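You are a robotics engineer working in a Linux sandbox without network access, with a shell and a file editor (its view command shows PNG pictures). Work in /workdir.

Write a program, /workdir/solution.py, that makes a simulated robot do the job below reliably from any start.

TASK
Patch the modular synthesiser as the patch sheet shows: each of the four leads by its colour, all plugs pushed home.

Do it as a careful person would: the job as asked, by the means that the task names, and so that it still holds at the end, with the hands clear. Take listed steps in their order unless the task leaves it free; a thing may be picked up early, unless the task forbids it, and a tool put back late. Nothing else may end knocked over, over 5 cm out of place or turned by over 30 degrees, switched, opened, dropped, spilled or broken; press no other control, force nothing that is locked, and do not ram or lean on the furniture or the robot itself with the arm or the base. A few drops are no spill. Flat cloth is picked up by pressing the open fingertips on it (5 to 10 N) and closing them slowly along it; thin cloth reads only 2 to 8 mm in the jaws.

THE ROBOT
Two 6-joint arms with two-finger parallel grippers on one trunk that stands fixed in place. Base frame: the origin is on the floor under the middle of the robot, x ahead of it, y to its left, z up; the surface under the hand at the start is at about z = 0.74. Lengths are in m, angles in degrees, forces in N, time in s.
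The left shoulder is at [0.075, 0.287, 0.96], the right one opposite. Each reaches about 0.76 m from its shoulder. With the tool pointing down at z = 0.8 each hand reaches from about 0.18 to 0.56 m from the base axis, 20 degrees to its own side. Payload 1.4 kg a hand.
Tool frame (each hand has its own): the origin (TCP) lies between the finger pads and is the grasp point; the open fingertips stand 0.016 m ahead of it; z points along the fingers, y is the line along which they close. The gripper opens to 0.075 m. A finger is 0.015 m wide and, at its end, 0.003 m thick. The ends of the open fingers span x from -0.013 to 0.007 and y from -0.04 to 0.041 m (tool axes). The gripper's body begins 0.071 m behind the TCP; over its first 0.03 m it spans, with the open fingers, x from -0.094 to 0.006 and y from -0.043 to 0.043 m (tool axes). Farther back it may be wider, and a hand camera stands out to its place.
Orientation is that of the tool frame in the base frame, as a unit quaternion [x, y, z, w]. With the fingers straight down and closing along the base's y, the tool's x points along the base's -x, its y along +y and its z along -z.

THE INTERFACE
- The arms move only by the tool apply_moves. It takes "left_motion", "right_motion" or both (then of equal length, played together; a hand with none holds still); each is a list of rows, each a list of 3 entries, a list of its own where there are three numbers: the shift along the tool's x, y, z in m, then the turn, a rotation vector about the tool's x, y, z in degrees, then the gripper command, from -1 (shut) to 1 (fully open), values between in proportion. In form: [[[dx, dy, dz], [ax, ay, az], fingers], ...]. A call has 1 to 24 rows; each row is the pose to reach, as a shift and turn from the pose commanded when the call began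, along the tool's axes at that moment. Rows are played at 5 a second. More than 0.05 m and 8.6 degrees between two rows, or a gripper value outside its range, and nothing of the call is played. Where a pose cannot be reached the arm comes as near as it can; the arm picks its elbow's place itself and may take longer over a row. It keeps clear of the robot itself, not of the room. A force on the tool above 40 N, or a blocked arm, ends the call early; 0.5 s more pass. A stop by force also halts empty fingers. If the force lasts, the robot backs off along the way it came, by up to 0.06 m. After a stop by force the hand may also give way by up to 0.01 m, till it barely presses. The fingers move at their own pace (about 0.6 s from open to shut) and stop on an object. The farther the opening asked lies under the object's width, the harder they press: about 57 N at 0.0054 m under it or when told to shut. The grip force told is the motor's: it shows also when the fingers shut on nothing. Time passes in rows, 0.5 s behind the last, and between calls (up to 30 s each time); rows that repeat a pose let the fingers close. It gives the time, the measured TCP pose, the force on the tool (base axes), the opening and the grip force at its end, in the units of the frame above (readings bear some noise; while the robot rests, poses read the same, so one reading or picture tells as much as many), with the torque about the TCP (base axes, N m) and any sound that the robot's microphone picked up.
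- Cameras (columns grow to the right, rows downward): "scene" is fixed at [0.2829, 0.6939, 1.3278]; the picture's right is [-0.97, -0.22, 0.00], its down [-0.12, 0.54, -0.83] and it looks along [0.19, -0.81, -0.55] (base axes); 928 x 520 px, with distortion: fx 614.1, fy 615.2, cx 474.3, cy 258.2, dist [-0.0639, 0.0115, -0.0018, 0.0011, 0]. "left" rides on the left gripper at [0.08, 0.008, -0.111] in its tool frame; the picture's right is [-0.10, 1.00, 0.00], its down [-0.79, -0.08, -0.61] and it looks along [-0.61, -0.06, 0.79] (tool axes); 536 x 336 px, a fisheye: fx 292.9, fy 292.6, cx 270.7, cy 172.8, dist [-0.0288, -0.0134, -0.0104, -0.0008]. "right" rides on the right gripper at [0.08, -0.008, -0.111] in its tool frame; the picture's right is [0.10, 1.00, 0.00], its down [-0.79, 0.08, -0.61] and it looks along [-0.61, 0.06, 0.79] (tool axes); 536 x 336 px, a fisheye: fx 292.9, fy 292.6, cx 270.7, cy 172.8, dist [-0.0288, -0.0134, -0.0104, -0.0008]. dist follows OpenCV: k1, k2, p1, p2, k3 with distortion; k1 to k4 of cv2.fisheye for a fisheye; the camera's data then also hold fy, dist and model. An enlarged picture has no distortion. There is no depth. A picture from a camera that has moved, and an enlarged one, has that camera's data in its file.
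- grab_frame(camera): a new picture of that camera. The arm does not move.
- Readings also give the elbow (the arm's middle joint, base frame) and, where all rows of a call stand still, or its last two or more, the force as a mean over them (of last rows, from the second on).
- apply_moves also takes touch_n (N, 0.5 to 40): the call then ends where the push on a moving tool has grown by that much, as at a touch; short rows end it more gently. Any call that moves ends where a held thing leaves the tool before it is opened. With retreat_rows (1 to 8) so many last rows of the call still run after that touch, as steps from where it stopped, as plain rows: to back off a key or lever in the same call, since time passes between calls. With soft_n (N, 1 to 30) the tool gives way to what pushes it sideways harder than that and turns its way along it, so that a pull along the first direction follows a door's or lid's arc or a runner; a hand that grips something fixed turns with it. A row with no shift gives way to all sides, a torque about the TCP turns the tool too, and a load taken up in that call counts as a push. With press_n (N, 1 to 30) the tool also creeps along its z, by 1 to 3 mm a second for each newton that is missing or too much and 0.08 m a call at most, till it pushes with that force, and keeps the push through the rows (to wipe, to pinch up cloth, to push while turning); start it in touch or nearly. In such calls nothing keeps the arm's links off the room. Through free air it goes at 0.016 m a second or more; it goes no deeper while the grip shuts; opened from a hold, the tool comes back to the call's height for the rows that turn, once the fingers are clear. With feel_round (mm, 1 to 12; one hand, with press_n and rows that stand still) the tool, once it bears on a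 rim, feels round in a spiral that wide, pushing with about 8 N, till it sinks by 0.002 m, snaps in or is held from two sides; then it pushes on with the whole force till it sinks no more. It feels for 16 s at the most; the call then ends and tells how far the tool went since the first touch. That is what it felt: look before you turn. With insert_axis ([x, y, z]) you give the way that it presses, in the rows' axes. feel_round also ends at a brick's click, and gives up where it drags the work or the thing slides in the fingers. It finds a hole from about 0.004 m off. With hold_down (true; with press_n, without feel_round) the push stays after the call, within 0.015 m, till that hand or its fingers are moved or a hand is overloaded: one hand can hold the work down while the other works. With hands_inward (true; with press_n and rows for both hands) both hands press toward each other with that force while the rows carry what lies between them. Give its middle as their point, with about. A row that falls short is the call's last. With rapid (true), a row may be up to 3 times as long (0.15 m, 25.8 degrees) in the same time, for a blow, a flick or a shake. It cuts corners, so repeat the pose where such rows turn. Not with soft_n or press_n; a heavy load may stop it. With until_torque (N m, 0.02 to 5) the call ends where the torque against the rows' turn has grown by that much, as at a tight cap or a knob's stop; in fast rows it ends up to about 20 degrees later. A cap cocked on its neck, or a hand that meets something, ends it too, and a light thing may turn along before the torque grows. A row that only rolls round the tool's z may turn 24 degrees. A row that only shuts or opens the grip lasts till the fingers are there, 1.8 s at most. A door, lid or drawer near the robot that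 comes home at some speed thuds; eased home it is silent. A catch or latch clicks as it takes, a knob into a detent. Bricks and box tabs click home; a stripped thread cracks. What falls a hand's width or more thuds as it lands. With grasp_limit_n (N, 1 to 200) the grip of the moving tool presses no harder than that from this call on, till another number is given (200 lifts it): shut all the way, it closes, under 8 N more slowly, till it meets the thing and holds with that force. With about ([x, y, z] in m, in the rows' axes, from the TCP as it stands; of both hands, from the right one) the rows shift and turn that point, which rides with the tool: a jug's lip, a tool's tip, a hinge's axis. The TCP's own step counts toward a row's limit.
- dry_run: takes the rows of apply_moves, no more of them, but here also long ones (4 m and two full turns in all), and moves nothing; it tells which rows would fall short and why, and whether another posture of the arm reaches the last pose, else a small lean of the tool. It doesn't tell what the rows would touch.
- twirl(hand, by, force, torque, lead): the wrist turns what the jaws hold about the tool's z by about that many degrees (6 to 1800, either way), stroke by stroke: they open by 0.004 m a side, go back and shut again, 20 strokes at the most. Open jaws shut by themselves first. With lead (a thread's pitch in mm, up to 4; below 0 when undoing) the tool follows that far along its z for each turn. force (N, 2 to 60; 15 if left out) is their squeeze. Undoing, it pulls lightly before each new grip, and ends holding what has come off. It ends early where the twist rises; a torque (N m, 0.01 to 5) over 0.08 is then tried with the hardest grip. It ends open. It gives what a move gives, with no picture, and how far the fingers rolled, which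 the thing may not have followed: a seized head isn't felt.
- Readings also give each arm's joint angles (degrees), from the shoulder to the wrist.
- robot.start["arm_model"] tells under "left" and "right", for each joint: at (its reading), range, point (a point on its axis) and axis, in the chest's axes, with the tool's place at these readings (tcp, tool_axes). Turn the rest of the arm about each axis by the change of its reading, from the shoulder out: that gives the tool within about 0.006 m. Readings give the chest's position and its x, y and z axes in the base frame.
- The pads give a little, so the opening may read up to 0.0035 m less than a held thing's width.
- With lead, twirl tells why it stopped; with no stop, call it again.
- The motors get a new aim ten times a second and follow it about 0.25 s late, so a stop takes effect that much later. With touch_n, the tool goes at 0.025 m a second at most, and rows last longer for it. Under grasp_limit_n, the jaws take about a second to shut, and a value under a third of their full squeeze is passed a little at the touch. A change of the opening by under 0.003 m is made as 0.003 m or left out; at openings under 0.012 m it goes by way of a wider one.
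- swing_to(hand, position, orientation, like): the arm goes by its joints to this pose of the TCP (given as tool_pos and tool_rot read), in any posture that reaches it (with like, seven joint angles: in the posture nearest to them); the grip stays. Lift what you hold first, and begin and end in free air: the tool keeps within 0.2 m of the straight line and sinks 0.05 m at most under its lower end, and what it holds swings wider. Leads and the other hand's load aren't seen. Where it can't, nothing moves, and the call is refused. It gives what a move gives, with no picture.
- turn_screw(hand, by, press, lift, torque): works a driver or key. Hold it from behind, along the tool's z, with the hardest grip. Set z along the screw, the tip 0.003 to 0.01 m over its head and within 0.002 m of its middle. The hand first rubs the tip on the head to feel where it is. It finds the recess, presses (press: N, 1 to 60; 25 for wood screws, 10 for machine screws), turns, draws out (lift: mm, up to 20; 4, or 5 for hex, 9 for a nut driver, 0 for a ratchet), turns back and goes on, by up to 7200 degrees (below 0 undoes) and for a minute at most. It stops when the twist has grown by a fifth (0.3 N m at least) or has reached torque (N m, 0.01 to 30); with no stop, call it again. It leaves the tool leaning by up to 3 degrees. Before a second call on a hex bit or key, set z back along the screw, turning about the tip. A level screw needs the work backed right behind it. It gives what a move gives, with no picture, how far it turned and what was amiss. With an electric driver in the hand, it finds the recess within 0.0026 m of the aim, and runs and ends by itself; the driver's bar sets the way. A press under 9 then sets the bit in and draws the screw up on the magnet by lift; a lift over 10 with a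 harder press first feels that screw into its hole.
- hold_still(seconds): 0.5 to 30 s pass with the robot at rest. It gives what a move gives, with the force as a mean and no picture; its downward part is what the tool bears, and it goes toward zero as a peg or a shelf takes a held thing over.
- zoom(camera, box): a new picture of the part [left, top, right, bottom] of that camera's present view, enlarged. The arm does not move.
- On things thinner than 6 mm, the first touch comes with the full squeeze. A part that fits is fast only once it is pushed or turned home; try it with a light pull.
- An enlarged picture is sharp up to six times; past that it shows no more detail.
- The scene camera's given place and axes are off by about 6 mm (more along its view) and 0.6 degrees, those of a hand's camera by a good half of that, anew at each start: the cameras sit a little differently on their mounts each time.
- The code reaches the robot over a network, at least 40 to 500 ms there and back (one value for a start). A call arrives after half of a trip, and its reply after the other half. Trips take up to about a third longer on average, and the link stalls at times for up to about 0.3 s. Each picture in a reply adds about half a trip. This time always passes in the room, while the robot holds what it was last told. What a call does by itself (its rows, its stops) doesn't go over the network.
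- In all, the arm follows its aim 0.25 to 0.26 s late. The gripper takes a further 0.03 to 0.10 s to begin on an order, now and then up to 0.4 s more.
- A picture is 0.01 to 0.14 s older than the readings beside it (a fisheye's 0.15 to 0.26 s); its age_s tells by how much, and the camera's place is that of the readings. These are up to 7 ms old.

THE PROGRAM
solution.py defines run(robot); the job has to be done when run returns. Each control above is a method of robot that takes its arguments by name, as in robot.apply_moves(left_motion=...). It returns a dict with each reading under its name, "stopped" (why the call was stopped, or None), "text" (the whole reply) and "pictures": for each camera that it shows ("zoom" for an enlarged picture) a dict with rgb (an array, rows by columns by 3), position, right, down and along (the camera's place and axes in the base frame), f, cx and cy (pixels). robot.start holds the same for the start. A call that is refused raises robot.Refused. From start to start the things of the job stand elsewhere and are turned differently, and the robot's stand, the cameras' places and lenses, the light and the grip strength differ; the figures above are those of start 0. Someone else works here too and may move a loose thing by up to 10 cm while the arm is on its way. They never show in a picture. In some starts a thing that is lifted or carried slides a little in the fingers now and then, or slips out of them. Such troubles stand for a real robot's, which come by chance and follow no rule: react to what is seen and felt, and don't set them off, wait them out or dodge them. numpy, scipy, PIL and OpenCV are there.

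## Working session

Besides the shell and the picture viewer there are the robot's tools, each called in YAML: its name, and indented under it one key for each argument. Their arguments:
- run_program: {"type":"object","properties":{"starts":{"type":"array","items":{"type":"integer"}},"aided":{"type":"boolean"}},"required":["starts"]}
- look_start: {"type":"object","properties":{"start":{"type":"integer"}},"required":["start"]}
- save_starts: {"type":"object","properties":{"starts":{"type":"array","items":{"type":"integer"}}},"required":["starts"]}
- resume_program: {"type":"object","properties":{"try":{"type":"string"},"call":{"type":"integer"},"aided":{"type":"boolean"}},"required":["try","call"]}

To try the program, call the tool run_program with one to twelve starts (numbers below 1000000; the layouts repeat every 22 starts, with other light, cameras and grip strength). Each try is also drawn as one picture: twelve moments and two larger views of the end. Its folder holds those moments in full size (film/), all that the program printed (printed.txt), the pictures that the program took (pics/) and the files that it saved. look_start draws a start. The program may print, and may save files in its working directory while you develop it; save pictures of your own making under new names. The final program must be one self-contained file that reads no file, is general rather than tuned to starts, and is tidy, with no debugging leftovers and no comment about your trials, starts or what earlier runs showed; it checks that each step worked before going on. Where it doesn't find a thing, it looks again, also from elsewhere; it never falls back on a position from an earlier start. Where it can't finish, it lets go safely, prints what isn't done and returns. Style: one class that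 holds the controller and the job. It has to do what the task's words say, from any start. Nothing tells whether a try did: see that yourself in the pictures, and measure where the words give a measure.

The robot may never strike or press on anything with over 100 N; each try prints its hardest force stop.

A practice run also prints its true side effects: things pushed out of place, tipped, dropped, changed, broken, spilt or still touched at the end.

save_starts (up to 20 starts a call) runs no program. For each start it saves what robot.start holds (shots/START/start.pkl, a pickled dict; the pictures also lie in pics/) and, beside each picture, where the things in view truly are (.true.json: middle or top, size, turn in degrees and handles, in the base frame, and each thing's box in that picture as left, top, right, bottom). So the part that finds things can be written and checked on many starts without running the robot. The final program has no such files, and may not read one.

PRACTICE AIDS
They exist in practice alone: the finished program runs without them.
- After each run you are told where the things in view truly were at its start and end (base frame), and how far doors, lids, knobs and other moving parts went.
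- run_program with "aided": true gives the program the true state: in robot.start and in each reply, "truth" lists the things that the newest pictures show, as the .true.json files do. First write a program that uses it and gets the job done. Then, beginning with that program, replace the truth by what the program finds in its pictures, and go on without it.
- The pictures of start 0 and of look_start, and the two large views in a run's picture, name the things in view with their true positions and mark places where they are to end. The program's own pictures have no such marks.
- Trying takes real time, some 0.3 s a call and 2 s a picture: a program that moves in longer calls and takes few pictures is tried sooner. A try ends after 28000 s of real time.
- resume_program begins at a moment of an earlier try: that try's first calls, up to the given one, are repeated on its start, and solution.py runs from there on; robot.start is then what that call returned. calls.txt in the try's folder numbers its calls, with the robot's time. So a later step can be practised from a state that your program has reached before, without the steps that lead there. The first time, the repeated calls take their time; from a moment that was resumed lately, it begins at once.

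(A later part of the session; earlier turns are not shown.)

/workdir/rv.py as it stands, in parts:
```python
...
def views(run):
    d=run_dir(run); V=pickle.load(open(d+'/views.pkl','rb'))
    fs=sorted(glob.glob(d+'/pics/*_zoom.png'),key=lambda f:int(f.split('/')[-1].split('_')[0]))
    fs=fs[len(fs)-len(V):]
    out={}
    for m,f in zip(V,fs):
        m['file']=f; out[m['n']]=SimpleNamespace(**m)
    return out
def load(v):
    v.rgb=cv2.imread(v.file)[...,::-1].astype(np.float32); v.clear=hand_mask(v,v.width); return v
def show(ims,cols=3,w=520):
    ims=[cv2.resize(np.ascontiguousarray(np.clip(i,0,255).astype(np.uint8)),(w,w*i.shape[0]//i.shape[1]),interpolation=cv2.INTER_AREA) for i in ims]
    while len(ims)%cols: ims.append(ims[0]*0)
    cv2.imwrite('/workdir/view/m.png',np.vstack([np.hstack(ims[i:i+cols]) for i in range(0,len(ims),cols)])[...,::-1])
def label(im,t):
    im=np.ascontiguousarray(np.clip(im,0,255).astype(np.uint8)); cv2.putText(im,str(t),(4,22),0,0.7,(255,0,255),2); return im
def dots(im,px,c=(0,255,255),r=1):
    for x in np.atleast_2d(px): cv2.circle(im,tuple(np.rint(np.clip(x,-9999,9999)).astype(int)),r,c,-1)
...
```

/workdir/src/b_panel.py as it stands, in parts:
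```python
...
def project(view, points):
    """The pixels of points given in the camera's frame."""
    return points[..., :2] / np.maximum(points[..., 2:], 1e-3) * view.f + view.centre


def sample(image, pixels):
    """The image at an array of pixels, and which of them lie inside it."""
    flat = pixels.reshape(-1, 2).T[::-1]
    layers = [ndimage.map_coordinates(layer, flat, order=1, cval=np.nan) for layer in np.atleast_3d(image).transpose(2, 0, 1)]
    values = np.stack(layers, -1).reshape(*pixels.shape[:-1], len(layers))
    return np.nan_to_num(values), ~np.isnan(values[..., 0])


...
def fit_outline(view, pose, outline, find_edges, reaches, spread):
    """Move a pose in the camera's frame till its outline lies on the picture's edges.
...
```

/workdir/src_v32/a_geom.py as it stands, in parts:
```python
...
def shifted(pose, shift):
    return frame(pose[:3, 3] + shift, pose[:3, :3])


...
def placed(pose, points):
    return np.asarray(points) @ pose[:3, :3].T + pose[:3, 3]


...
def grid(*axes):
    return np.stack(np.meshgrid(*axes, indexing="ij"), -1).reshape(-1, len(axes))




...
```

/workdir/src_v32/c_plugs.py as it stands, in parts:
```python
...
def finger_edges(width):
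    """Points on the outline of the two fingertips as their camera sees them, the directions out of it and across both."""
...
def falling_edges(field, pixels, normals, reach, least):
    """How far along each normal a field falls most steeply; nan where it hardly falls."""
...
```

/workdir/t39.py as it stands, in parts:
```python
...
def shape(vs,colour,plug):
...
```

```bash
cd /workdir && sed -n 1,440p src/e_job.py
```

```text
# ---------------------------------------------------------------- the job

class Patcher:
    """Patches the synthesiser. Each hand takes one end of a lead off the table, and they plug in by turns.

    Poses are true poses in the base frame; only commands and readings are in the arms' own, slightly wrong terms.
    A step that fails raises RuntimeError.
    """

    def __init__(self, robot):
        self.robot = robot
        self.reading = start = robot.start
        chest = frame(start["chest position"], Rotation.from_matrix(np.transpose(start["chest axes"])).as_matrix())
        self.arms = {hand: arm_chain(start["arm_model"][hand], chest) for hand in SIDES}
        self.command = {hand: self.read_pose(hand) for hand in SIDES}
        self.opening = {hand: FULL_WIDTH for hand in SIDES}
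        self.joint_error = {hand: np.zeros(6) for hand in SIDES}
        self.told_mount = {hand: inv(camera_pose(start["pictures"][hand])) @ self.read_pose(hand) for hand in SIDES}
        self.mount = dict(self.told_mount)
        self.lens = {hand: [start["pictures"][hand][name] for name in ("f", "cx", "cy")] for hand in SIDES}
        self.trail = {}
        self.held = {}
        self.overreach = {hand: 0.004 for hand in SIDES}
        self.panel = None
        self.patch = {}
        self.seated = {}
        self.proud = set()
        self.hook = None
        self.colour = None
        self.snapped = False

    # ------------------------------------------------------------ moving

    def read_pose(self, hand):
        return frame(self.reading[hand + "_tool_pos"], Rotation.from_quat(self.reading[hand + "_tool_rot"]).as_matrix())

    def angles(self, hand):
        return np.radians(self.reading[hand + "_joint angles"])[self.arms[hand].used]

    def correction(self, hand):
        return joint_change(self.arms[hand], self.angles(hand), self.joint_error[hand])

    def pose(self, hand):
        return self.correction(hand) @ self.read_pose(hand)

    def as_command(self, hand, pose, force=(0, 0, 0)):
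        """The command that brings the tool to a pose and has its fingertips press with a force there."""
        angles = solve(self.arms[hand], pose)
        slopes = forward(self.arms[hand], angles)[1]
        torques = slopes.T @ np.r_[force, np.cross(FINGERTIP * pose[:3, 2], force)]
        return joint_change(self.arms[hand], angles, torques / STIFFNESS - self.joint_error[hand]) @ pose

    def reaches(self, hand, pose):
        """Whether the hand can take this pose, clear of the synthesiser, its plugs and the robot's bench."""
        arm = self.arms[hand]
        angles = solve(arm, pose)
        if norm(forward(arm, angles)[0] - pose) > 1e-3 or not within_limits(arm, angles - self.joint_error[hand]):
            return False
        points = hand_points(arm, angles)
        on_bench = (points[:, 0] < BENCH_EDGE + 0.01) & (points[:, 2] < BENCH_TOP + 0.01)
        x, y, z = placed(inv(self.panel), points).T
        on_synth = (np.abs(y) < 0.174) & (np.abs(x) < 0.079) & (z < np.where(x < 0, 0.009, 0.024))
        on_plugs = [(np.hypot(x - jack[0], y - jack[1]) < 0.028) & (z < 0.055) for jack in self.seated.values()]
        return not (on_bench.any() or on_synth.any() or np.any(on_plugs))

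    def rows(self, hand, commands):
        grip = 2 * self.opening[hand] / FULL_WIDTH - 1
        return [[step[:3, 3].tolist(), np.degrees(turn_vector(step[:3, :3])).tolist(), grip]
                for step in inv(self.command[hand]) @ np.array(commands)]

    def allows(self, paths):
        """Whether the hands can take these poses together, clear of each other and of the robot's body."""
        outlines = [[hand_points(arm, solve(arm, pose)) for pose in paths.get(hand, [self.pose(hand)])] for hand, arm in self.arms.items()]
        if min(map(gap_between, *np.broadcast_arrays(*outlines))) < 0.005:
            return False
        motions = {hand + "_motion": self.rows(hand, [eased(self.arms[hand], self.as_command(hand, pose)) for pose in path])
                   for hand, path in paths.items()}
        return "fall short" not in self.robot.dry_run(**motions)["text"]

    def play(self, commands, rests=1, pace=0.035, **options):
        """Send the hands through their lists of commands, in step, and see that no plug was lost on the way."""
        ways = in_rows(self.command, commands, pace)
        ways = {hand: [eased(self.arms[hand], row) for row in way + way[-1:] * rests] for hand, way in ways.items()}
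        ways = in_rows(self.command, ways, 0.04)
        while any(ways.values()):
            motions = {hand + "_motion": self.rows(hand, way[:24]) for hand, way in ways.items()}
            self.reading = self.robot.apply_moves(**motions, **options)
            self.snapped |= "snap" in self.reading["text"]
            cut_short = self.reading["stopped"] or "out of reach" in self.reading["text"]
            for hand, way in ways.items():
                self.command[hand] = self.read_pose(hand) if cut_short else way[:24][-1]
                del way[:len(way) if cut_short else 24]
            if self.reading["stopped"]:
                self.command = {hand: self.read_pose(hand) for hand in SIDES}
        for hand in list(self.held):
            if self.reading[hand + "_width"] < 0.006:
                del self.held[hand]
                raise RuntimeError(f"the plug slipped out of the {hand} hand")

    def send(self, paths, pace=0.035, **options):
        """Lead the hands through their lists of poses, as far as they get."""
        self.play({hand: [self.as_command(hand, pose) for pose in path] for hand, path in paths.items()}, pace=pace, **options)

    def move(self, paths, pace=0.035):
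        """Lead the hands through their lists of poses, and see that they arrive."""
        for limit in (0.008, 0.02):
            self.send(paths, pace)
            paths = {hand: path[-1:] for hand, path in paths.items() if norm(self.pose(hand)[:3, 3] - path[-1][:3, 3]) > limit}
            if not paths:
                return
            self.command.update({hand: self.read_pose(hand) for hand in paths})
        raise RuntimeError(f"the {min(paths)} hand did not get where it was sent")

    def adjust(self, hand, goal):
        """Make a short move from where the hand has got to in free air, which also takes out what it trails."""
        self.trail[hand] = inv(self.read_pose(hand)) @ self.command[hand]
        self.bear(hand, [goal], 0)

    def bear(self, hand, goals, force, **options):
        """Go on from an adjusting move through these poses, bearing down with a force."""
        self.play({hand: [self.as_command(hand, goal, [0, 0, -force]) @ self.trail[hand] for goal in goals]}, pace=0.008, **options)

    def touch_down(self, hand, pose):
        """Lower the fingertips to a pose on the table, and on till the table bears them."""
        self.adjust(hand, raised(pose, -0.004))
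        for depth in (0.004, 0.008):
            if self.pose(hand)[2, 3] > pose[2, 3] - depth + 0.002:
                return
            self.bear(hand, [raised(pose, -depth - 0.004)], 0)

    def grip(self, hand, opening):
        self.opening[hand] = opening
        self.play({hand: [self.command[hand]]}, rests=1 if opening else 3)
        return self.reading[hand + "_width"]

    def station(self, hand, x, y, z, yaw, pitch):
        """A pose given for the left hand, or its mirror image for the right."""
        return tool_pose([x, SIDES[hand] * y, z], SIDES[hand] * yaw, pitch)

    def park(self, hand, *away_from):
        """Take a free hand up and out to its side, clear of where the other one is and is to work."""
        if hand not in self.held:
            self.opening[hand] = FULL_WIDTH
            inner = max(SIDES[hand] * y for y in (self.pose(OTHER[hand])[1, 3], *away_from))
            self.move({hand: [self.station(hand, 0.31, np.clip(inner + 0.27, 0.24, 0.5), 0.97, 0, -3)]})

    def free_hands(self):
        return [hand for hand in SIDES if hand not in self.held]

    # ------------------------------------------------------------ looking

    def look(self, hand, box):
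        picture = self.robot.zoom(camera=hand, box=box)["pictures"]["zoom"]
        view = SimpleNamespace(rgb=picture["rgb"].astype(np.float32), f=picture["f"], centre=np.array([picture["cx"], picture["cy"]]),
                               pose=self.pose(hand) @ inv(self.mount[hand]), tool=self.mount[hand],
                               read=camera_pose(picture) @ self.told_mount[hand])
        view.clear = hand_mask(view, self.reading[hand + "_width"])
        return view

    def track_panel(self, view):
        """The panel's pose in a view's camera frame, sought about where it was; None if it isn't there."""
        guess = inv(view.pose) @ levelled(self.panel)
        fits = []
        for shift in grid([0], [0, -0.005, 0.005], [0, -0.004, 0.004, -0.008, 0.008]):
            fits.append(fit_panel(view, guess @ frame(shift), True, (12, 8, 5, 3, 2)))
            if fits[-1][1] >= 5:
                break
        pose, rings, _ = max(fits, key=lambda fit: fit[2])
        if rings >= 3:
            return pose
        return match_panel(view, scattered(guess, [0.004, 0.02, 0.03], 1500, np.random.default_rng(0)), True)

    def find_panel(self):
        """Search the table for the synthesiser, moving the free hands. Gives the views that show it, each with its pose."""
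        guesses = np.array([flat_frame([x, y, PANEL_Z], heading) for x, y, heading in
                            grid(np.arange(0.4, 0.68, 0.012), np.arange(-0.3, 0.31, 0.012), np.arange(-24, 25, 8))])
        for station in ((0.39, 0.12, 1.0, -10, 25), (0.4, 0.18, 0.98, -5, 35), (0.34, 0.1, 1.03, -20, 20)):
            self.send({hand: [self.station(hand, *station)] for hand in self.free_hands()})
            views = [self.look(hand, WIDE_BOX) for hand in SIDES]
            poses = [match_panel(view, inv(view.pose) @ guesses, True) for view in views]
            sightings = [(view, pose) for view, pose in zip(views, poses) if pose is not None]
            for view, pose in sightings:
                self.panel = levelled(view.pose @ pose)
                return sightings
        raise RuntimeError("the synthesiser is not to be seen")

    def calibrate_cameras(self):
        """Find where each hand's camera sits, from the fingertips that it sees."""
        wanting = list(SIDES)
        for station in ((0.3, 0.16, 0.97, 0, -10), (0.3, 0.1, 0.92, 0, -10), (0.33, 0.2, 0.92, 10, -15), (0.38, 0.2, 1.03, 0, 60)):
            self.move({hand: [self.station(hand, *station)] for hand in SIDES})
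            for hand in list(wanting):
                mount = fit_fingers(self.look(hand, FINGER_BOX), self.reading[hand + "_width"])
                if mount is not None:
                    self.mount[hand] = mount
                    wanting.remove(hand)
            if not wanting:
                return
        raise RuntimeError("a camera does not show its fingertips")

    def calibrate_arms(self):
        """Find how far each joint stands from its reading, by looking at the panel from several postures."""
        for _ in range(3):
            self.find_panel()
            sightings = []
            for station in ((-0.2, 0.1, 0.17, -10, 8), (-0.1, 0.09, 0.12, -15, 25), (-0.075, 0.085, 0.07, -20, 52), (-0.15, 0.1, 0.17, -5, 42)):
                self.move({hand: [self.panel @ self.station(hand, *station)] for hand in SIDES})
                for hand in SIDES:
                    view = self.look(hand, WIDE_BOX)
                    pose = self.track_panel(view)
                    if pose is not None:
                        sightings.append((hand, self.angles(hand), view.read, pose))
            if all(sum(sighting[0] == hand for sighting in sightings) >= 3 for hand in SIDES) and self.explain(sightings):
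                return
        raise RuntimeError("the views of the panel do not agree")

    def explain(self, sightings):
        """Take the joint errors, camera tilts and panel pose that explain the sightings, if any do."""
        spread = np.r_[np.tile([0.035] * 6 + [0.008] * 3, 2), 0.03, 0.03, 0.1]

        def unpack(values):
            *arms, (x, y, heading) = np.split(values * spread, [9, 18])
            tips = {hand: placed(mount, [0, 0, FINGERTIP]) for hand, mount in self.mount.items()}
            return ({hand: arm[:6] for hand, arm in zip(SIDES, arms)},
                    {hand: nudged(self.mount[hand], np.r_[0, 0, 0, arm[6:]], tips[hand]) for hand, arm in zip(SIDES, arms)},
                    nudged(self.panel, [x, y, 0, 0, 0, heading], self.panel[:3, 3]))

        def misses(values):
            errors, mounts, panel = unpack(values)
            seen = [joint_change(self.arms[hand], angles, errors[hand]) @ read @ inv(mounts[hand]) @ pose
                    for hand, angles, read, pose in sightings]
            return np.r_[np.ravel([offset(pose, panel, panel[:3, 3]) / np.repeat([0.0007, 0.004], 3) for pose in seen]), values]

        fit = least_squares(misses, np.zeros(len(spread)), loss="soft_l1", f_scale=2)
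        if np.abs(fit.fun).mean() > 2:
            return False
        self.joint_error, self.mount, self.panel = unpack(fit.x)
        return True

    def read_patch(self):
        """Read off the sheet which two jacks each lead joins."""
        tilt = frame(0, turn([0, -np.radians(60), 0]))
        guesses = np.array([flat_frame(self.panel[:3, 3] + [x, y, z], heading) @ tilt for x, y, z, heading in
                            grid([0.07, 0.11, 0.15, 0.19], np.arange(-0.2, 0.21, 0.012), np.arange(0.06, 0.21, 0.012), [-15, 0, 15])])
        for station in ((-0.14, 0.09, 0.23, -10, 58), (-0.15, 0.14, 0.2, -15, 66), (-0.17, 0.09, 0.25, 0, 52)):
            self.move({hand: [self.panel @ self.station(hand, *station)] for hand in SIDES})
            for hand in SIDES:
                view = self.look(hand, WIDE_BOX)
                drawing = match_panel(view, inv(view.pose) @ guesses, False, 2.0)
                patch = drawing is not None and read_sheet(view, drawing)
                if patch:
                    self.patch = {colour: dict(zip(SIDES, sorted((JACKS[name] for name in names), key=lambda jack: -jack[1])))
                                  for colour, names in patch.items()}
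                    return
        raise RuntimeError("the patch sheet could not be read")

    def survey(self):
        """Look over the table for a lead's plugs. Gives them and the views."""
        views, plugs = [], []
        for station in ((0.33, 0.12, 1.0, 0, -2), (0.38, 0.2, 0.97, 0, 8), (0.33, 0.3, 0.98, 0, -2), (0.38, 0.09, 0.96, -10, 12),
                        (0.43, 0.28, 0.97, 0, 25), (0.29, 0.1, 0.93, 0, -12)):
            self.send({hand: [self.station(hand, *station)] for hand in SIDES})
            for hand in SIDES:
                views.append(self.look(hand, WIDE_BOX))
                for plug in lying_plugs(views[-1], self.colour, 0.74):
                    ray = middle_of(plug) - views[-1].pose[:3, 3]
                    plug = shifted(plug, ray * (TABLE_Z - ground_of(plug)) / ray[2])
                    if all(norm(middle_of(plug) - middle_of(other)) > 0.016 for other in plugs):
                        plugs.append(plug)
            if len(plugs) >= 2:
                break
        if not plugs:
            raise RuntimeError(f"no {self.colour} plug is to be seen on the table")
        return plugs, views

    def plug_near(self, hand, plug, box, otherwise=None):
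        """A fresh look at a plug that lies under the hand."""
        plugs = [other for other in lying_plugs(self.look(hand, box), self.colour, 0.62) if norm(middle_of(other) - middle_of(plug)) < 0.035]
        return min(plugs, key=lambda other: norm(middle_of(other) - middle_of(plug)), default=otherwise)

    def inspect(self, hand, doubt):
        """Measure how the plug sits between the fingers, given the doubt about its depth. False if it doesn't show."""
        view = self.look(hand, PLUG_BOX)
        pose, share = fit_plug(view, tint_of(view.rgb, self.colour), view.tool @ self.held[hand], [0.004, 0.0006, doubt, 1e-4, 0.006, 0.03])
        if share > 0.3:
            self.held[hand] = inv(view.tool) @ pose
        return share > 0.3

    # ------------------------------------------------------------ taking a lead off the table

    def first_grasp(self, hand, grasps):
        """The first of these grasps that the hand can go down on; None if there is none."""
        for grasp in grasps:
            if self.reaches(hand, grasp) and self.reaches(hand, raised(grasp, 0.03)) \
                    and self.allows({hand: [raised(grasp, 0.07), raised(grasp, 0.035), shifted(grasp, [0, -SIDES[hand] * 0.003, 0])]}):
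                return grasp
        return None

    def plugging_grasp(self, hand, plug):
        """The tilted grasp from which a lying plug can be stood in a jack."""
        if abs(heading_of(plug)) > 65:
            return None
        return self.first_grasp(hand, [pinch_pose(plug, heading_of(plug), PICK_PITCH, GRIP_PLACE)])

    def carrying_grasp(self, hand, plug):
        """An upright grasp of a lying plug. Where room is short, the fingers may swing the plug round as they shut."""
        return self.first_grasp(hand, (pinch_pose(plug, heading_of(plug) + flip + SIDES[hand] * twist, pitch, BARREL_LENGTH / 2)
                                       for flip, twist, pitch in grid([0, 180], [0, 15, 30], [0, -12, 12, -24, 24, 36])))

    def best_grasp(self, hand, plug):
        grasp = self.plugging_grasp(hand, plug)
        return self.carrying_grasp(hand, plug) if grasp is None else grasp

    def pick(self, hand, plug, grasp_of):
        """Go down on a lying plug and grip it. False, with the hand raised, if it isn't there or doesn't come right."""
        self.opening[hand] = 0.06
        grasp = grasp_of(hand, plug)
        if grasp is None:
            return False
        self.move({hand: [shifted(grasp, [0, SIDES[hand] * 0.02, 0.11]), raised(grasp, 0.04)]})
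        plug = self.plug_near(hand, plug, PANEL_BOX)
        grasp = None if plug is None else grasp_of(hand, plug)
        if grasp is not None:
            self.opening[hand] = 0.034
            self.adjust(hand, raised(grasp, 0.016))
            plug = self.plug_near(hand, plug, PLUG_BOX, plug)
            grasp = grasp_of(hand, plug)
        if grasp is None:
            self.move({hand: [raised(self.pose(hand), 0.04)]})
            return False
        self.opening[hand] = PICK_WIDTH + 0.025 * abs(plug[:3, 0] @ grasp[:3, 1])
        self.adjust(hand, raised(grasp, 0.012))
        self.touch_down(hand, grasp)
        if self.shut_on(hand, raised(plug, fingertip_height(self.pose(hand)) - ground_of(plug))):
            self.move({hand: [raised(self.pose(hand), 0.015)]})
            return True
        self.move({hand: [raised(self.pose(hand), 0.05)]})
        return False

    def shut_on(self, hand, plug):
        """Grip the plug that is between the fingers. False, with the fingers open again, if they did not get it."""
        if grips_plug(self.grip(hand, 0)):
            self.held[hand] = centred(inv(self.pose(hand)) @ plug)
            self.inspect(hand, 0.005)
            return True
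        self.grip(hand, PICK_WIDTH)
        return False

    def pick_up(self, attempt):
        """Take hold of a plug of the lead, first trying the one that lies freer.

        A lead that runs in under the synthesiser near a foot may be looped round it, and falls to the hand on that side.
        """
        entries = entries_of(self.find_panel(), self.colour)
        if entries and (len(entries) != 2 or abs(entries[1]) > FOOT_Y - 0.016):
            self.hook = self.hook or side_of(entries[-1])
        for retry in range(attempt, attempt + 4):
            plugs, views = self.survey()
            clutter = clutter_map(views, self.colour)
            plugs.sort(key=lambda plug: clutter[map_cells(plug_area(plug))].mean())
            plug = plugs[retry % len(plugs)]
            grasp_of = self.carrying_grasp if retry or clutter_about(clutter, plug) > 12 else self.best_grasp
            for hand in [self.hook] if self.hook else sorted(SIDES, key=lambda hand: -SIDES[hand] * plug[1, 3]):
                self.park(OTHER[hand], plug[1, 3])
                if grasp_of(hand, plug) is not None:
                    if self.pick(hand, plug, grasp_of):
                        return
                    break
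        raise RuntimeError(f"no hand got hold of a {self.colour} plug")

    def draw(self, hand, path):
        """Draw the held lead along a path, step by step. False, with the pull eased off, if something holds it fast."""
        steps = [self.pose(hand)]
        steps += in_rows({hand: steps[0]}, {hand: path}, 0.028)[hand]
        for count, step in enumerate(steps[1:]):
            self.send({hand: [step]}, 0.015)
            if norm(self.reading[hand + "_force"]) > SNAG_FORCE:
                self.send({hand: [steps[max(count - 1, 0)]]})
                return False
        return True

    def pinch_case(self, hand):
        """Take the synthesiser by the front edge of its wooden cheek."""
        for further in (0, 0.003, 0.006):
            grasp = self.station(hand, further - PANEL_DEPTH / 2, CHEEK_Y, -0.03, 0, 48) @ frame([0.006, 0, -FINGERTIP])
            self.opening[hand] = 0.036
            self.move({hand: [self.panel @ shifted(grasp, [-0.04, 0, 0.11])]})
            self.sight_panel(hand, WIDE_BOX)
            self.panel = levelled(self.panel)
            self.move({hand: [self.panel @ shifted(grasp, [-0.025, 0, 0.03]), self.panel @ shifted(grasp, [-0.012, 0, 0])]}, 0.02)
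            self.adjust(hand, self.panel @ shifted(grasp, [0.005, 0, 0]))
            if 0.01 < self.grip(hand, 0) < 0.016:
                return
            self.leave_case(hand)
        raise RuntimeError("the synthesiser's cheek cannot be gripped")

    def leave_case(self, hand):
        self.grip(hand, 0.03)
        self.move({hand: [shifted(self.pose(hand), [-0.025, 0, 0.01]), shifted(self.pose(hand), [-0.04, 0, 0.08])]}, 0.02)

    def unhook(self, hand):
        """Free the held lead from round a foot: the other hand tilts the case back while this one draws the lead out."""
        lifter, side = OTHER[hand], SIDES[hand]
        x, y, _ = placed(self.panel, [-FOOT_X, side * FOOT_Y, 0])
        if side * (y - self.pose(hand)[1, 3]) > 0.05:
            self.draw(hand, [self.station(hand, x - 0.13, side * y - 0.03, 0.79, -10, 0)])
        self.pinch_case(lifter)
        level = self.pose(lifter)
        hinge = placed(self.panel, [FOOT_X, 0, TABLE_Z - PANEL_Z])
        tilted = nudged(level, np.r_[0, 0, 0, self.panel[:3, :3] @ [0.03 * side, 0.13, 0]], hinge)
        for force in np.arange(6, 27, 2):
            self.bear(lifter, [tilted], -force)
            if self.pose(lifter)[2, 3] > level[2, 3] + 0.013:
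                break
        out = self.station(hand, 0.3, side * y + np.sqrt(max(0.24 ** 2 - (x - 0.3) ** 2, 0)), 0.79, -20, -15)
        try:
            self.draw(hand, [out, raised(out, 0.18)])
        finally:
            self.bear(lifter, [level], 0)
            self.leave_case(lifter)

    def hoist(self, hand):
        """Raise the lead by the plug in this hand. If it is caught, free it, or lay it down for the hand on that side."""
        for _ in range(2):
            if self.hook == hand:
                self.unhook(hand)
            here = self.pose(hand)
            self.park(OTHER[hand], here[1, 3], 0)
            if self.draw(hand, [self.station(hand, 0.38, SIDES[hand] * here[1, 3], 1.03, 0, 20)]):
                self.hook = None
                return
            self.hook = side_of(placed(inv(self.panel), here[:3, 3])[1])
            if self.hook != hand:
                break
        self.lay_down()
        raise RuntimeError("the lead is caught under the synthesiser")

    # ------------------------------------------------------------ catching a hanging plug
```

```bash
cd /workdir && sed -n 441,880p src/e_job.py; cat build.sh rv.py x7.py
```

```text
    def hanging_pose(self, hand, heading):
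        """The pose in which a hand that holds one plug has the other one hanging at the catching place.

        The cable leaves the hand at about this heading, and as little upward as can be, since a sharp bend would stay in it.
        """
        tools = [self.station(hand, 0, 0, 0, yaw, pitch) @ flat_frame(0, spin)
                 for yaw, pitch, spin in grid([-75, -50, -25, 0], [30, 50, 70], np.arange(-105, 106, 35))]
        tools.sort(key=lambda tool: (tool @ self.held[hand])[:3, 0] @ ([0, 0, 1] - flat_frame(0, SIDES[hand] * heading)[:3, 0]))
        for tool in tools:
            tool = shifted(tool, CATCHING_PLACE - middle_of(far_end(tool @ self.held[hand])))
            if self.reaches(hand, tool):
                return tool
        raise RuntimeError(f"the {hand} hand cannot hold the lead up")

    def sight_hanging(self, hand, plug, box, reach):
        view = self.look(hand, box)
        return view, hanging_plug(view, self.colour, plug, reach)

    def locate_hanging(self, hand):
        """Look at the hanging plug from several sides. Gives three sightings that agree, else none."""
        sightings, plug = [], far_end(self.pose(OTHER[hand]) @ self.held[OTHER[hand]])
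        for yaw, higher in ((-85, 0), (-58, 0), (-32, 0), (-45, 0.06), (-70, 0.06), (-95, 0.03), (-58, -0.03)):
            place = middle_of(plug) + [0, 0, 0.05 + higher * (not sightings)]
            station = backed(shifted(self.station(hand, 0, 0, 0, yaw, 56), place), 0.11)
            if self.reaches(hand, station) and self.allows({hand: [station]}):
                self.send({hand: [station]})
                view, seen = self.sight_hanging(hand, plug, WIDE_BOX, 0.12)
                if seen is not None:
                    sightings = sightings[-2:] + [(view, seen)]
                    plug, disagreement = triangulated(sightings)
                    if len(sightings) == 3 and disagreement < 0.004:
                        return sightings
        return []

    def way_in(self, hand, sightings, least_gap):
        """The heading and lean with which the hand gets to the hanging plug and keeps this gap to its cable; None if there is none."""
        plug = triangulated(sightings)[0]
        cable = cable_over([view for view, _ in sightings], self.colour, plug)
        ways = grid(SIDES[hand] * np.arange(-110, -9, 10), [GRIP_LEAN, GRIP_LEAN - 4, GRIP_LEAN + 10])
        gaps = np.array([clearance(catching_pose(plug, *way), cable) for way in ways])
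        costs = np.abs(ways - [-45 * SIDES[hand], GRIP_LEAN]) @ [0.0001, 0.0015] - np.minimum(gaps, 0.012)
        for index in np.argsort(costs):
            path = [backed(catching_pose(plug, *ways[index]), distance) for distance in (0.07, 0.035, 0)]
            if gaps[index] > least_gap and all(self.reaches(hand, pose) for pose in path) and self.allows({hand: path}):
                _p("way", ways[index], "gap", gaps[index], len(cable), cable[:, 2].max(initial=0) - plug[2, 3])
                return ways[index]
        return None

    def close_in(self, hand, sightings, way):
        """Bring the fingers round the hanging plug, looking again as they come, and grip it. False if that fails.

        The views misjudge the plug's distance, alike each time, so the hand reaches on by what it found wanting before.
        """
        def short_of(plug, distance):
            return backed(catching_pose(plug, *way), distance - self.overreach[hand])

        plug = triangulated(sightings)[0]
        self.opening[hand] = 0.05
        self.send({hand: [short_of(plug, 0.075), short_of(plug, 0.04)]}, 0.025)
        if norm(self.pose(hand)[:3, 3] - short_of(plug, 0.04)[:3, 3]) > 0.012:
            return False
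        for distance, opening in ((0.02, 0.04), (0.003, 0.03)):
            self.opening[hand] = opening
            self.adjust(hand, short_of(plug, distance))
            view, seen = self.sight_hanging(hand, plug, PLUG_BOX, 0.025)
            if seen is not None:
                plug = triangulated(sightings + 4 * [(view, seen)])[0]
        self.opening[hand] = 0.018
        self.adjust(hand, short_of(plug, 0))
        if not self.shut_on(hand, shifted(plug, short_of(plug, 0)[:3, 3] - catching_pose(plug, *way)[:3, 3])):
            return False
        self.overreach[hand] += 0.6 * np.clip(GRIP_DEPTH - grip_of(self.held[hand])[1], -0.005, 0.005)
        if not sits_right(self.held[hand], True):
            del self.held[hand]
        return hand in self.held

    def withdraw(self, hand):
        """Open the fingers and take them back from a hanging lead, and out to the hand's own side."""
        self.grip(hand, 0.04)
        back = backed(self.pose(hand), 0.06)
        self.send({hand: [back, self.station(hand, 0.34, max(SIDES[hand] * back[1, 3] + 0.04, 0.16), 0.9, -60, 50)]}, 0.025)

    def catch(self, hand):
        """Take the plug that hangs from the other hand. If it hangs awkwardly, that hand turns the lead."""
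        for heading, least_gap in ((50, 0.003), (95, 0), (50, -0.015), (95, -0.03), (-120, -0.015), (-170, -0.03)):
            self.opening[hand] = FULL_WIDTH
            self.send({OTHER[hand]: [self.hanging_pose(OTHER[hand], heading)]}, 0.02)
            sightings = self.locate_hanging(hand)
            way = self.way_in(hand, sightings, least_gap) if sightings else None
            if way is not None and self.close_in(hand, sightings, way):
                return
            self.withdraw(hand)
        self.lay_down()
        raise RuntimeError(f"the {hand} hand did not catch the hanging plug")

    def side_by_side(self, middle, z):
        """Bring the hands to one height, first parting them if one stands over the other."""
        goals = {hand: tool_pose([0.38, middle + side * 0.075, z], -side * 25, 50) for hand, side in SIDES.items()}
        self.move({hand: [raised(goal, 0.55 * (self.pose(hand)[2, 3] - z)), goal] for hand, goal in goals.items()}, 0.025)

    def take_end(self, hand):
        """Hang the lead from the other hand and catch this hand's end. An end that is already in is pulled out again for that."""
        holder = OTHER[hand]
        if (self.colour, holder) in self.seated:
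            self.unplug(holder)
        if hand in self.held:
            self.side_by_side(0, 0.96)
            self.send({holder: [self.hanging_pose(holder, 50)], hand: [self.station(hand, 0.39, 0.09, 0.92, -50, 55)]}, 0.025)
            del self.held[hand]
            self.withdraw(hand)
        else:
            self.hoist(holder)
        self.catch(hand)

    def take_lead(self, attempt):
        """Get each loose end of a lead into a hand, held for plugging."""
        loose = self.loose_ends(self.colour)
        if len(loose) == 2 and not self.held:
            self.pick_up(attempt)
        for hand in sorted(loose, key=lambda hand: hand in self.held):
            if hand not in self.held or not sits_right(self.held[hand], len(loose) == 1):
                self.take_end(hand)

    # ------------------------------------------------------------ plugging in

    def upright(self, hand, place, height):
        """The tool pose that stands the held plug over a place on the panel, with its tip at this height."""
        way = placed(self.panel, place) - self.arms[hand].points[0]
        yaw = np.degrees(np.arctan2(way[1], way[0])) - heading_of(self.panel)
        yaw = -SIDES[hand] * np.clip(-SIDES[hand] * yaw, 0, 25)
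        plug = self.panel @ flat_frame(place + [0, 0, height + PIN_LENGTH], yaw) @ standing()
        return plug @ inv(self.held.get(hand, ideal_hold()))

    def tip(self, hand):
        """Where the held plug's tip is in the panel's frame."""
        return placed(inv(self.panel) @ self.pose(hand) @ self.held[hand], [-PIN_LENGTH, 0, 0])

    def sight_panel(self, hand, box):
        """Take the panel's pose from a fresh view of this hand. Gives the view; None if it doesn't show the panel."""
        view = self.look(hand, box)
        pose = self.track_panel(view)
        if pose is None:
            return None
        self.panel = view.pose @ pose
        return view

    def follow_panel(self, hand):
        """Sight the panel from close over it, where the view is too flat for more than a small correction."""
        view = self.look(hand, PANEL_BOX)
        pose, _, count = fit_panel(view, inv(view.pose) @ self.panel, True, (8, 5, 3, 2), (0.002, 0.008))
        if count >= 40:
            self.panel = view.pose @ pose

    def gauge(self):
        """Hold the hands side by side, so that each one's camera measures how the other's plug sits. A bad hold is taken afresh."""
        middle = placed(self.panel, np.mean(list(self.patch[self.colour].values()), 0))[1]
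        for attempt in range(8):
            self.side_by_side(middle, 0.88 + 0.02 * (attempt % 2))
            bad = [hand for hand in self.held if not self.measure_lean(hand, len(self.held) == 1 or attempt > 3)]
            if not bad:
                return
            if attempt % 2:
                self.take_end(bad[0])
        raise RuntimeError(f"a {self.colour} plug does not sit right in the fingers")

    def measure_lean(self, hand, at_a_pinch):
        watcher = OTHER[hand]
        focus, *middle = self.lens[watcher]
        x, y, z = placed(self.mount[watcher] @ inv(self.pose(watcher)), middle_of(self.pose(hand) @ self.held[hand]))
        centre = middle + focus * np.arctan2(np.hypot(x, y), z) * unit(np.array([x, y]))
        view = self.look(watcher, np.rint(np.r_[centre - 45, centre + 45]).astype(int).tolist())
        held = fit_held_plug(view, self.colour, inv(view.pose) @ self.pose(hand), self.held[hand])
        if held is not None:
            self.held[hand] = held
        return held is not None and sits_right(held, at_a_pinch)

    def approach(self, hand, jack):
        """Bring a plug before its jack and sight the panel from there. The other hand keeps beside it, or out of the way."""
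        other = OTHER[hand]
        self.park(other, placed(self.panel, jack)[1])
        beside = {other: [self.upright(other, np.array([-0.09, jack[1] + SIDES[other] * 0.14, 0]), 0.035)]} if other in self.held else {}
        for back, height in ((0.04, 0.03), (0.07, 0.06), (0.04, 0.04), (0.1, 0.09)):
            self.move({hand: [self.upright(hand, jack - [back, 0, 0], height)], **beside}, 0.025)
            if (self.sight_panel(hand, PANEL_BOX) or self.sight_panel(hand, WIDE_BOX)) and back < 0.05:
                return
        self.find_panel()
        raise RuntimeError("the panel is not where it was")

    def aim(self, hand, jack):
        """Bring the held plug's tip just short of a jack and just over the panel. Gives the way that the hand faces there."""
        self.follow_panel(hand)
        ahead = unit((inv(self.panel) @ self.pose(hand))[:3, 2] * [1, 1, 0])
        for _ in range(5):
            self.adjust(hand, self.upright(hand, jack - 0.004 * ahead, 0.003))
            self.follow_panel(hand)
            miss = self.tip(hand) - jack
            if abs(np.cross(miss, ahead)[2]) < 0.0008 and -0.006 < miss @ ahead < -0.002:
                break
        return ahead

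    def find_hole(self, hand, jack, shift):
        """Get the tip into a jack's mouth. The camera tells depth poorly, so the tip lands short and slides ahead."""
        self.move({hand: [self.upright(hand, jack + shift, 0.014)]}, 0.015)
        self.inspect(hand, 0.0003)
        if not sits_right(self.held[hand], True):
            return False
        ahead = self.aim(hand, jack + shift)
        start = self.tip(hand) * [1, 1, 0]
        for stretch in np.arange(0, 0.016, 0.001).reshape(-1, 4):
            self.bear(hand, [self.upright(hand, start + way * ahead, 0) for way in stretch], 2.5)
            self.follow_panel(hand)
            if self.tip(hand)[2] < -0.0023:
                return True
        return False

    def leaning(self, hand, mouth, depth, pitch, roll=0):
        """The tool pose that holds the plug so deep in a jack, leant about the jack's mouth by these angles."""
        pose = self.upright(hand, mouth, -depth)
        lean = np.radians(pitch) * pose[:3, 1] + np.radians(roll) * np.cross(pose[:3, 1], self.panel[:3, 2])
        return nudged(pose, np.r_[0, 0, 0, lean], placed(self.panel, mouth))

    def ease_in(self, hand):
        """Sink the pin from the jack's mouth to its catch. Gives the lean at which it went; None if it sticks."""
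        for pitch, force in ((0, 4), (0, 7), (3, 7), (-3, 7), (6, 7), (-6, 7)):
            self.bear(hand, [self.leaning(hand, self.tip(hand) * [1, 1, 0], 0.006, pitch)] * 2, force)
            self.follow_panel(hand)
            if self.tip(hand)[2] < -0.0045:
                return pitch
        return None

    def draw_out(self, hand):
        """Pull a plug that has not snapped in out of its jack. False if it sits fast there after all."""
        self.send({hand: [raised(self.pose(hand), 0.025)]}, 0.006)
        if self.tip(hand)[2] < 0:
            self.play({hand: [self.as_command(hand, raised(self.pose(hand), 0.01), [0, 0, 8])] * 3}, pace=0.01)
        self.play({hand: [self.read_pose(hand)]})
        return self.tip(hand)[2] > -0.002

    def seat(self, hand, jack):
        """Steer the held plug into a jack and push it home. If it wedges, draw it out, measure it again and begin anew."""
        for back in (0, 0.003, 0, 0.006, 0, 0.003):
            self.snapped = False
            self.approach(hand, jack)
            pitch = self.ease_in(hand) if self.find_hole(hand, jack, [-back, 0, 0]) else None
            self.snapped = self.snapped or pitch is not None and self.push_home(hand, pitch) or not self.draw_out(hand)
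            if self.snapped:
                return
            self.move({hand: [self.upright(hand, self.tip(hand) * [1, 1, 0], 0.02), self.upright(hand, np.array([-0.08, jack[1], 0]), 0.03)]}, 0.025)
            self.gauge()
            self.find_panel()
        raise RuntimeError("a plug does not go into its jack")

    def pressing(self, hand, pose, force):
        """The command that presses the plug down with a force, or with as much of it as the soft arm can give."""
        arm = self.arms[hand]
        way = np.r_[0.2 * unit(pose[:2, 2]), -1] * np.sign(force)
        for part in np.arange(abs(force), 0, -1.0):
            command = self.as_command(hand, pose, part * way)
            if norm(solve(arm, command) - self.angles(hand)) < GREATEST_TWIST and norm(command[:3, 3] - pose[:3, 3]) < GREATEST_LAG:
                return command
        return self.as_command(hand, pose)

    def push_home(self, hand, pitch):
        """Push the entered plug harder and harder till it snaps in, rocking it so that it cannot wedge. Then ease off."""
        mouth = self.tip(hand) * [1, 1, 0]
        stages = [(12, 0, 0), (16, 0, 0)]
        stages += [(force, lean, roll) for force, swing, roll in ((19, 4, 0), (22, 7, 0), (26, 7, 1.5), (29, 7, -1.5))
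                   for lean in swing * np.array([0, 0.5, 1, 0.5, 0, -0.5, -1, -0.5])]
        for force, lean, roll in stages:
            pose = self.leaning(hand, mouth, 0.011, pitch + lean, roll)
            self.play({hand: [self.pressing(hand, pose, force)]}, pace=0.02)
            _p("   stage", force, lean, roll)
            if self.snapped or self.reading["stopped"]:
                break
        if self.snapped and not self.reading["stopped"]:
            self.play({hand: [self.pressing(hand, self.leaning(hand, mouth, 0.014, pitch + lean + extra, roll), force + 2)
                              for extra in (0, 2, 2, 0, 0, -2, -2, 0)]})
        if not self.reading["stopped"]:
            self.play({hand: [self.pressing(hand, pose, part) for part in np.linspace(force, 0, 5)[1:]]})
        self.play({hand: [self.read_pose(hand)]})
        return self.snapped

    def let_go(self, hand):
        """Open the fingers a little and draw them back off a plug that stands in the panel."""
        self.held.pop(hand, None)
        self.grip(hand, 0.018)
        self.move({hand: [self.pose(hand) @ frame([0, 0, -0.05])]}, 0.015)
        self.opening[hand] = 0.05
        self.move({hand: [shifted(self.pose(hand), [-0.01, 0, 0.04])]})

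    def gap_under(self, hand, jack):
        """How far the plug in a jack is seen to stand off the panel."""
        view = self.sight_panel(hand, PANEL_BOX) or self.sight_panel(hand, WIDE_BOX)
        if view is None:
            return 0
        guess = inv(view.pose) @ self.panel @ standing(jack)
        pose, share = fit_plug(view, tint_of(view.rgb, self.colour), guess, [0.005, 0.0005, 0.0003, 1e-4, 0.01, 0.03])
        return (inv(self.panel) @ view.pose @ pose)[2, 3] if share > 0.5 else 0

    def take_standing(self, hand, jack, gap):
        """Grip a plug that stands in its jack, so far off the panel."""
        self.approach(hand, jack)
        self.opening[hand] = PICK_WIDTH
        grasp = self.upright(hand, jack, gap - PIN_LENGTH)
        self.move({hand: [grasp @ frame([0, 0, -0.04]), grasp @ frame([0, 0, -0.012])]}, 0.015)
        self.adjust(hand, grasp)
        if not grips_plug(self.grip(hand, 0)):
            self.let_go(hand)
            raise RuntimeError("a plug in the panel cannot be gripped")
        self.held[hand], self.snapped = ideal_hold(), False

    def release(self, hand, jack):
        """Let go of a plug that stands in its jack and look whether it is home. If it isn't, take it again and push."""
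        self.proud.add((self.colour, hand))
        for pushes_left in (2, 1, 0):
            self.let_go(hand)
            gap = self.gap_under(hand, jack)
            if gap < 0.0025:
                self.proud.remove((self.colour, hand))
                break
            if pushes_left:
                self.take_standing(hand, jack, gap)
                self.push_home(hand, 0)
        self.move({hand: [shifted(self.pose(hand), [-0.04, SIDES[hand] * 0.04, 0.01])]})

    def unplug(self, hand):
        """Pull this hand's end of the lead out of its jack, harder and harder. It comes away held for plugging."""
        self.take_standing(hand, self.seated[self.colour, hand], 0)
        pose = raised(self.pose(hand), 0.003)
        for force in range(10, 31, 2):
            self.play({hand: [self.pressing(hand, pose, -force)]}, pace=0.02)
            rise = self.pose(hand)[2, 3] - pose[2, 3]
            if rise > 0.015 and norm(self.reading[hand + "_force"]) < SNAG_FORCE:
                del self.seated[self.colour, hand]
                self.play({hand: [self.read_pose(hand)]})
                self.inspect(hand, 0.003)
                return
            if rise > 0.03:
                break
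        self.send({hand: [raised(pose, -0.003)]}, 0.01)
        self.let_go(hand)
        raise RuntimeError("a plug does not come out of its jack")

    def plug_in(self):
        """Plug in the held ends of a lead, the one for the back row or nearer the middle first."""
        jacks = self.patch[self.colour]
        self.gauge()
        for hand in sorted(self.held, key=lambda hand: (-jacks[hand][0], abs(jacks[hand][1]))):
            try:
                self.seat(hand, jacks[hand])
            finally:
                if self.snapped:
                    self.seated[self.colour, hand] = jacks[hand]
            self.release(hand, jacks[hand])
        self.panel = levelled(self.panel)

    def back_off(self):
        """After a mishap: take the free hands up and out, and the others up from the panel, as far as they get."""
        self.panel = levelled(self.panel)
        for hand in SIDES:
            here = self.pose(hand)
            if hand in self.held:
                self.send({hand: [raised(here, np.clip(0.88 - here[2, 3], 0, 0.06))]}, 0.015)
            else:
                self.opening[hand] = np.clip(self.reading[hand + "_width"], PICK_WIDTH, FULL_WIDTH)
                clear = raised(here, max(0.9 - here[2, 3], 0))
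                self.send({hand: [clear, shifted(clear, [0, SIDES[hand] * 0.1, 0]), self.station(hand, 0.31, 0.4, 0.97, 0, -3)]}, 0.025)

    def lay_down(self):
        """Put what the hands hold back on the table, drawing out a lead that hangs, and raise them."""
        places = {hand: self.pose(hand)[:3, 3] for hand in self.held}
        self.held.clear()
        goals = {}
        for hand, (x, y, z) in places.items():
            aside = 0.4 * max(z - 0.85, 0) * (len(places) == 1)
            goals[hand] = self.station(hand, np.clip(x, 0.29, self.panel[0, 3] - 0.18), SIDES[hand] * y + aside, TABLE_Z + 0.03, -20, 0)
        for height in (0.1, 0):
            self.send({hand: [raised(goal, np.clip(places[hand][2] - goal[2, 3], 0, height))] for hand, goal in goals.items()}, 0.02)
        for hand in goals:
            self.grip(hand, PICK_WIDTH)
        self.send({hand: [raised(goal, 0.12)] for hand, goal in goals.items()}, 0.02)

    def loose_ends(self, colour):
        return [hand for hand in SIDES if (colour, hand) not in self.seated]

    def patch_lead(self, colour):
        """Plug in both ends of a lead. After a mishap, go on with what is still held."""
        self.colour, self.hook = colour, None
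        for attempt in range(8):
            if not self.loose_ends(colour):
                break
            try:
                self.take_lead(attempt)
                self.plug_in()
            except (RuntimeError, self.robot.Refused) as trouble:
                print(f"Trouble with the {colour} lead: {trouble}.")
                self.back_off()
        self.lay_down()

    def check_plugs(self):
        """Look over the panel, and count a plug as loose again if no view shows it in its jack."""
        sightings = self.find_panel()
        for (colour, hand), jack in list(self.seated.items()):
            barrel = jack + grid([0], [0], np.linspace(0.003, 0.023, 11))
            if len(sightings) == 2 and all(tinted_share(view, placed(pose, barrel), colour) < 0.1 for view, pose in sightings):
                del self.seated[colour, hand]

    def report(self):
        for colour in COLOURS:
            if self.loose_ends(colour):
                print(f"Not done: the {colour} lead has {len(self.loose_ends(colour))} of its plugs still loose.")
        for colour, _ in self.proud:
            print(f"Not done: a {colour} plug does not look pushed home.")

    def run(self):
        """Do the job. Leads that use the front row go last, as their plugs would stand in the way of the back row."""
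        try:
            self.calibrate_cameras()
            self.calibrate_arms()
            self.read_patch()
            for _ in range(2):
                for colour in sorted(COLOURS, key=lambda colour: -min(jack[0] for jack in self.patch[colour].values())):
                    self.patch_lead(colour)
                self.check_plugs()
                if not any(map(self.loose_ends, COLOURS)):
                    break
            for hand in SIDES:
                self.park(hand)
        except (RuntimeError, self.robot.Refused) as trouble:
            print(f"Stopping: {trouble}.")
        self.report()


def run(robot):
    Patcher(robot).run()
#!/bin/bash
# ./build.sh [final | experiment.py]
cd /workdir; cat src/[0a-z]_*.py > solution.py
[ "$1" = final ] || cat devlog.py $1 >> solution.py
python -m py_compile solution.py && wc -l solution.py
# load the views of a run, in order, with their images
exec(open('/workdir/tv.py').read())
import json
def run_dir(run): return sorted(glob.glob(f'/workdir/runs/{run}*'))[-1]
def views(run):
    d=run_dir(run); V=pickle.load(open(d+'/views.pkl','rb'))
    fs=sorted(glob.glob(d+'/pics/*_zoom.png'),key=lambda f:int(f.split('/')[-1].split('_')[0]))
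    fs=fs[len(fs)-len(V):]
    out={}
    for m,f in zip(V,fs):
        m['file']=f; out[m['n']]=SimpleNamespace(**m)
    return out
def load(v):
    v.rgb=cv2.imread(v.file)[...,::-1].astype(np.float32); v.clear=hand_mask(v,v.width); return v
def show(ims,cols=3,w=520):
    ims=[cv2.resize(np.ascontiguousarray(np.clip(i,0,255).astype(np.uint8)),(w,w*i.shape[0]//i.shape[1]),interpolation=cv2.INTER_AREA) for i in ims]
    while len(ims)%cols: ims.append(ims[0]*0)
    cv2.imwrite('/workdir/view/m.png',np.vstack([np.hstack(ims[i:i+cols]) for i in range(0,len(ims),cols)])[...,::-1])
def label(im,t):
    im=np.ascontiguousarray(np.clip(im,0,255).astype(np.uint8)); cv2.putText(im,str(t),(4,22),0,0.7,(255,0,255),2); return im
def dots(im,px,c=(0,255,255),r=1):
    for x in np.atleast_2d(px): cv2.circle(im,tuple(np.rint(np.clip(x,-9999,9999)).astype(int)),r,c,-1)
if __name__=='__main__' and sys.argv[0].endswith('rv.py'):
    V=views(sys.argv[1]); ns=[]
    for a in sys.argv[4:]:
        lo,hi=map(int,a.split('-')) if '-' in a else (int(a),int(a)); ns+=[n for n in V if lo<=n<=hi]
    show([label(load(V[n]).rgb,f'{n} {V[n].hand}') for n in ns],int(sys.argv[2]),int(sys.argv[3])); print(ns)

# recovery practice: let go of a plug on purpose, or spoil the panel's pose
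def experiment(robot):
    rng = np.random.default_rng(int(abs(robot.start["left_tool_pos"][0] * 1e4 + robot.start["right_tool_pos"][1] * 1e6)))
    kinds = list(rng.permutation(["hoist", "catch", "gauge", "first", "waiting", "panel"])[:2]) + list(rng.permutation(["tether", "tether2", "catch", "panel2"])[:2])
    plan = dict(zip(rng.permutation(COLOURS), kinds)); print({str(k): str(v) for k, v in plan.items()})
    def drop(j, hand):
        _p("INJECT drop", hand, plan.pop(j.colour))
        robot.apply_moves(**{hand + "_motion": [[[0, 0, 0], [0, 0, 0], g] for g in (-0.1, -0.1, -0.1, -0.1, -0.1, -1, -1, -1, -1)]})
    def spoil(j):
        a = rng.uniform(0, 2 * np.pi); s = rng.uniform(0.03, 0.1) * np.array([0.4 * np.cos(a), np.sin(a), 0]); s[0] = -abs(s[0])
        _p("INJECT panel", plan.pop(j.colour), s * 1e3); j.panel = shifted(j.panel, s)
    def before(name, act):
        f = getattr(Patcher, name)
        def g(j, *a, **k):
            act(j, plan.get(j.colour), *a); return f(j, *a, **k)
        setattr(Patcher, name, g)
    level = rng.uniform(0.82, 1.0)
    before("send", lambda j, k, *a: k == "hoist" and len(j.held) == 1 and j.pose(*j.held)[2, 3] > level and drop(j, *j.held))
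    before("close_in", lambda j, k, hand, *a: k == "catch" and drop(j, OTHER[hand]))
    before("measure_lean", lambda j, k, hand, *a: k == "gauge" and drop(j, str(rng.choice(list(SIDES)))))
    before("aim", lambda j, k, hand, *a: (k == "first" and len(j.held) == 2 or k == "tether2" and len(j.held) == 1) and drop(j, hand))
    before("push_home", lambda j, k, hand, *a: k == "waiting" and len(j.held) == 2 and drop(j, OTHER[hand]))
    before("approach", lambda j, k, hand, *a: k == "tether" and len(j.held) == 1 and drop(j, hand)
           or (k == "panel" and len(j.held) == 2 or k == "panel2" and len(j.held) == 1) and spoil(j))
    _run(robot)
```

```bash
cd /workdir && ./build.sh && cat tv.py | head -20 && cat > t50.py <<'EOF'
exec(open('rv.py').read().split("if __name__")[0])
V=views(sys.argv[1])
ims=[]
for n in sorted(V)[:5]:
    v=load(V[n])
    if v.rgb.shape[0]!=v.rgb.shape[1]: continue
    width=v.width
    points, outward, across = finger_edges(width)
    grey = cv2.GaussianBlur(v.rgb.mean(2), (0, 0), 1.5)
    shifts = grid(*[np.arange(-0.012, 0.0121, 0.0005)] * 2, [-0.006, -0.003, 0, 0.003, 0.006])
    inside, outside = (sample(grey, project(v, placed(v.tool, points + gap * outward) + shifts[:, None]))[0][..., 0] for gap in (-0.0007, 0.0007))
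    sc=np.clip((outside - inside) / (outside + inside + 10), -0.1, 0.15).sum(1)
    best = shifts[np.argmax(sc)]
    def outline(trial): return placed(trial, points), (outward @ trial[:3, :3].T, across @ trial[:3, :3].T)
    def find_edges(pixels, normals, reach): return falling_edges(-np.log(grey + 10), pixels, normals, reach, 0.06)
    pose, seen = fit_outline(v, shifted(v.tool, best), outline, find_edges, (6, 4, 3, 2), [0.01] * 3 + [0.015] * 3)
    print(n,v.hand,width,best*1e3,round(sc.max(),2),seen.mean(),''.join('x' if s else '.' for s in seen))
    im=label(v.rgb,n)
    dots(im,project(v,placed(v.tool,points)),(255,0,0))
    px=project(v,placed(pose,points)); dots(im,px[seen],(0,255,0)); dots(im,px[~seen],(255,255,0))
    ims.append(im)
print(ims[0].shape)
show(ims[:3],3,640)
EOF
python t50.py 036_start234
```

```text
1787 solution.py
import pickle,glob,time,sys
exec(''.join(open(f).read() for f in sorted(glob.glob('/workdir/src/[0a-e]*.py'))))
np.set_printoptions(suppress=True,linewidth=200,precision=3)
def mkview(pic,state=None,hand=None):
    v=SimpleNamespace(rgb=pic['rgb'].astype(np.float32),f=pic['f'],centre=np.array([pic['cx'],pic['cy']]))
    R=Rotation.from_matrix(np.array([pic['right'],pic['down'],pic['along']]).T).as_matrix()
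    v.pose=frame(pic['position'],R)
    if hand in('left','right'):
        v.T=frame(state[hand+'_tool_pos'],Rotation.from_quat(state[hand+'_tool_rot']).as_matrix())
        v.tool=inv(v.pose)@v.T
        v.clear=hand_mask(v,state[hand+'_width'])
    else: v.clear=np.ones(v.rgb.shape[:2],np.float32)
    return v
SY={5:(0.565,0.130,-3.0),6:(0.548,0.047,4.2),19:(0.523,-0.122,-3.0),14:(0.521,-0.0725,-1.4)}
2 left 0.075 [ 1.5 -2.   0. ] 7.04 0.575 xxxxxxxxxxxxxxxxxxxxxxxxxxxxxxxxxxxx.xxx....................xxx.....xxxx........
3 right 0.075 [ 3.5 -1.   3. ] 11.5 0.9125 xxxxxxxxxxxxxxxxxxxxxxxxxxxxxxxxxxxx....xxxxxxxxxxxxxxxxxxxxxxxxxxxxxxxxxx...xxx
5 left 0.075 [-0.5 -1.  -6. ] 6.46 0.575 xxxxxxxxxxxxxxxxxxxxxxxxxxxxxxxxxxxxxxxx........xxx............xxx..............
7 left 0.075 [-3.  -3.5 -6. ] 6.32 0.7 xxxxxxxxxxxxxxxxxxxx....................xxxxxxxxxxxxxxxxxxxxxxxxxxxxxxxxxxxx....
9 left 0.075 [-3. -2. -6.] 6.98 0.4875 ........xxx........x....................xxxxxxxxxxxxxxxxxxxxxxxxxxxxxxxxxx.x....
(536, 536, 3)
```

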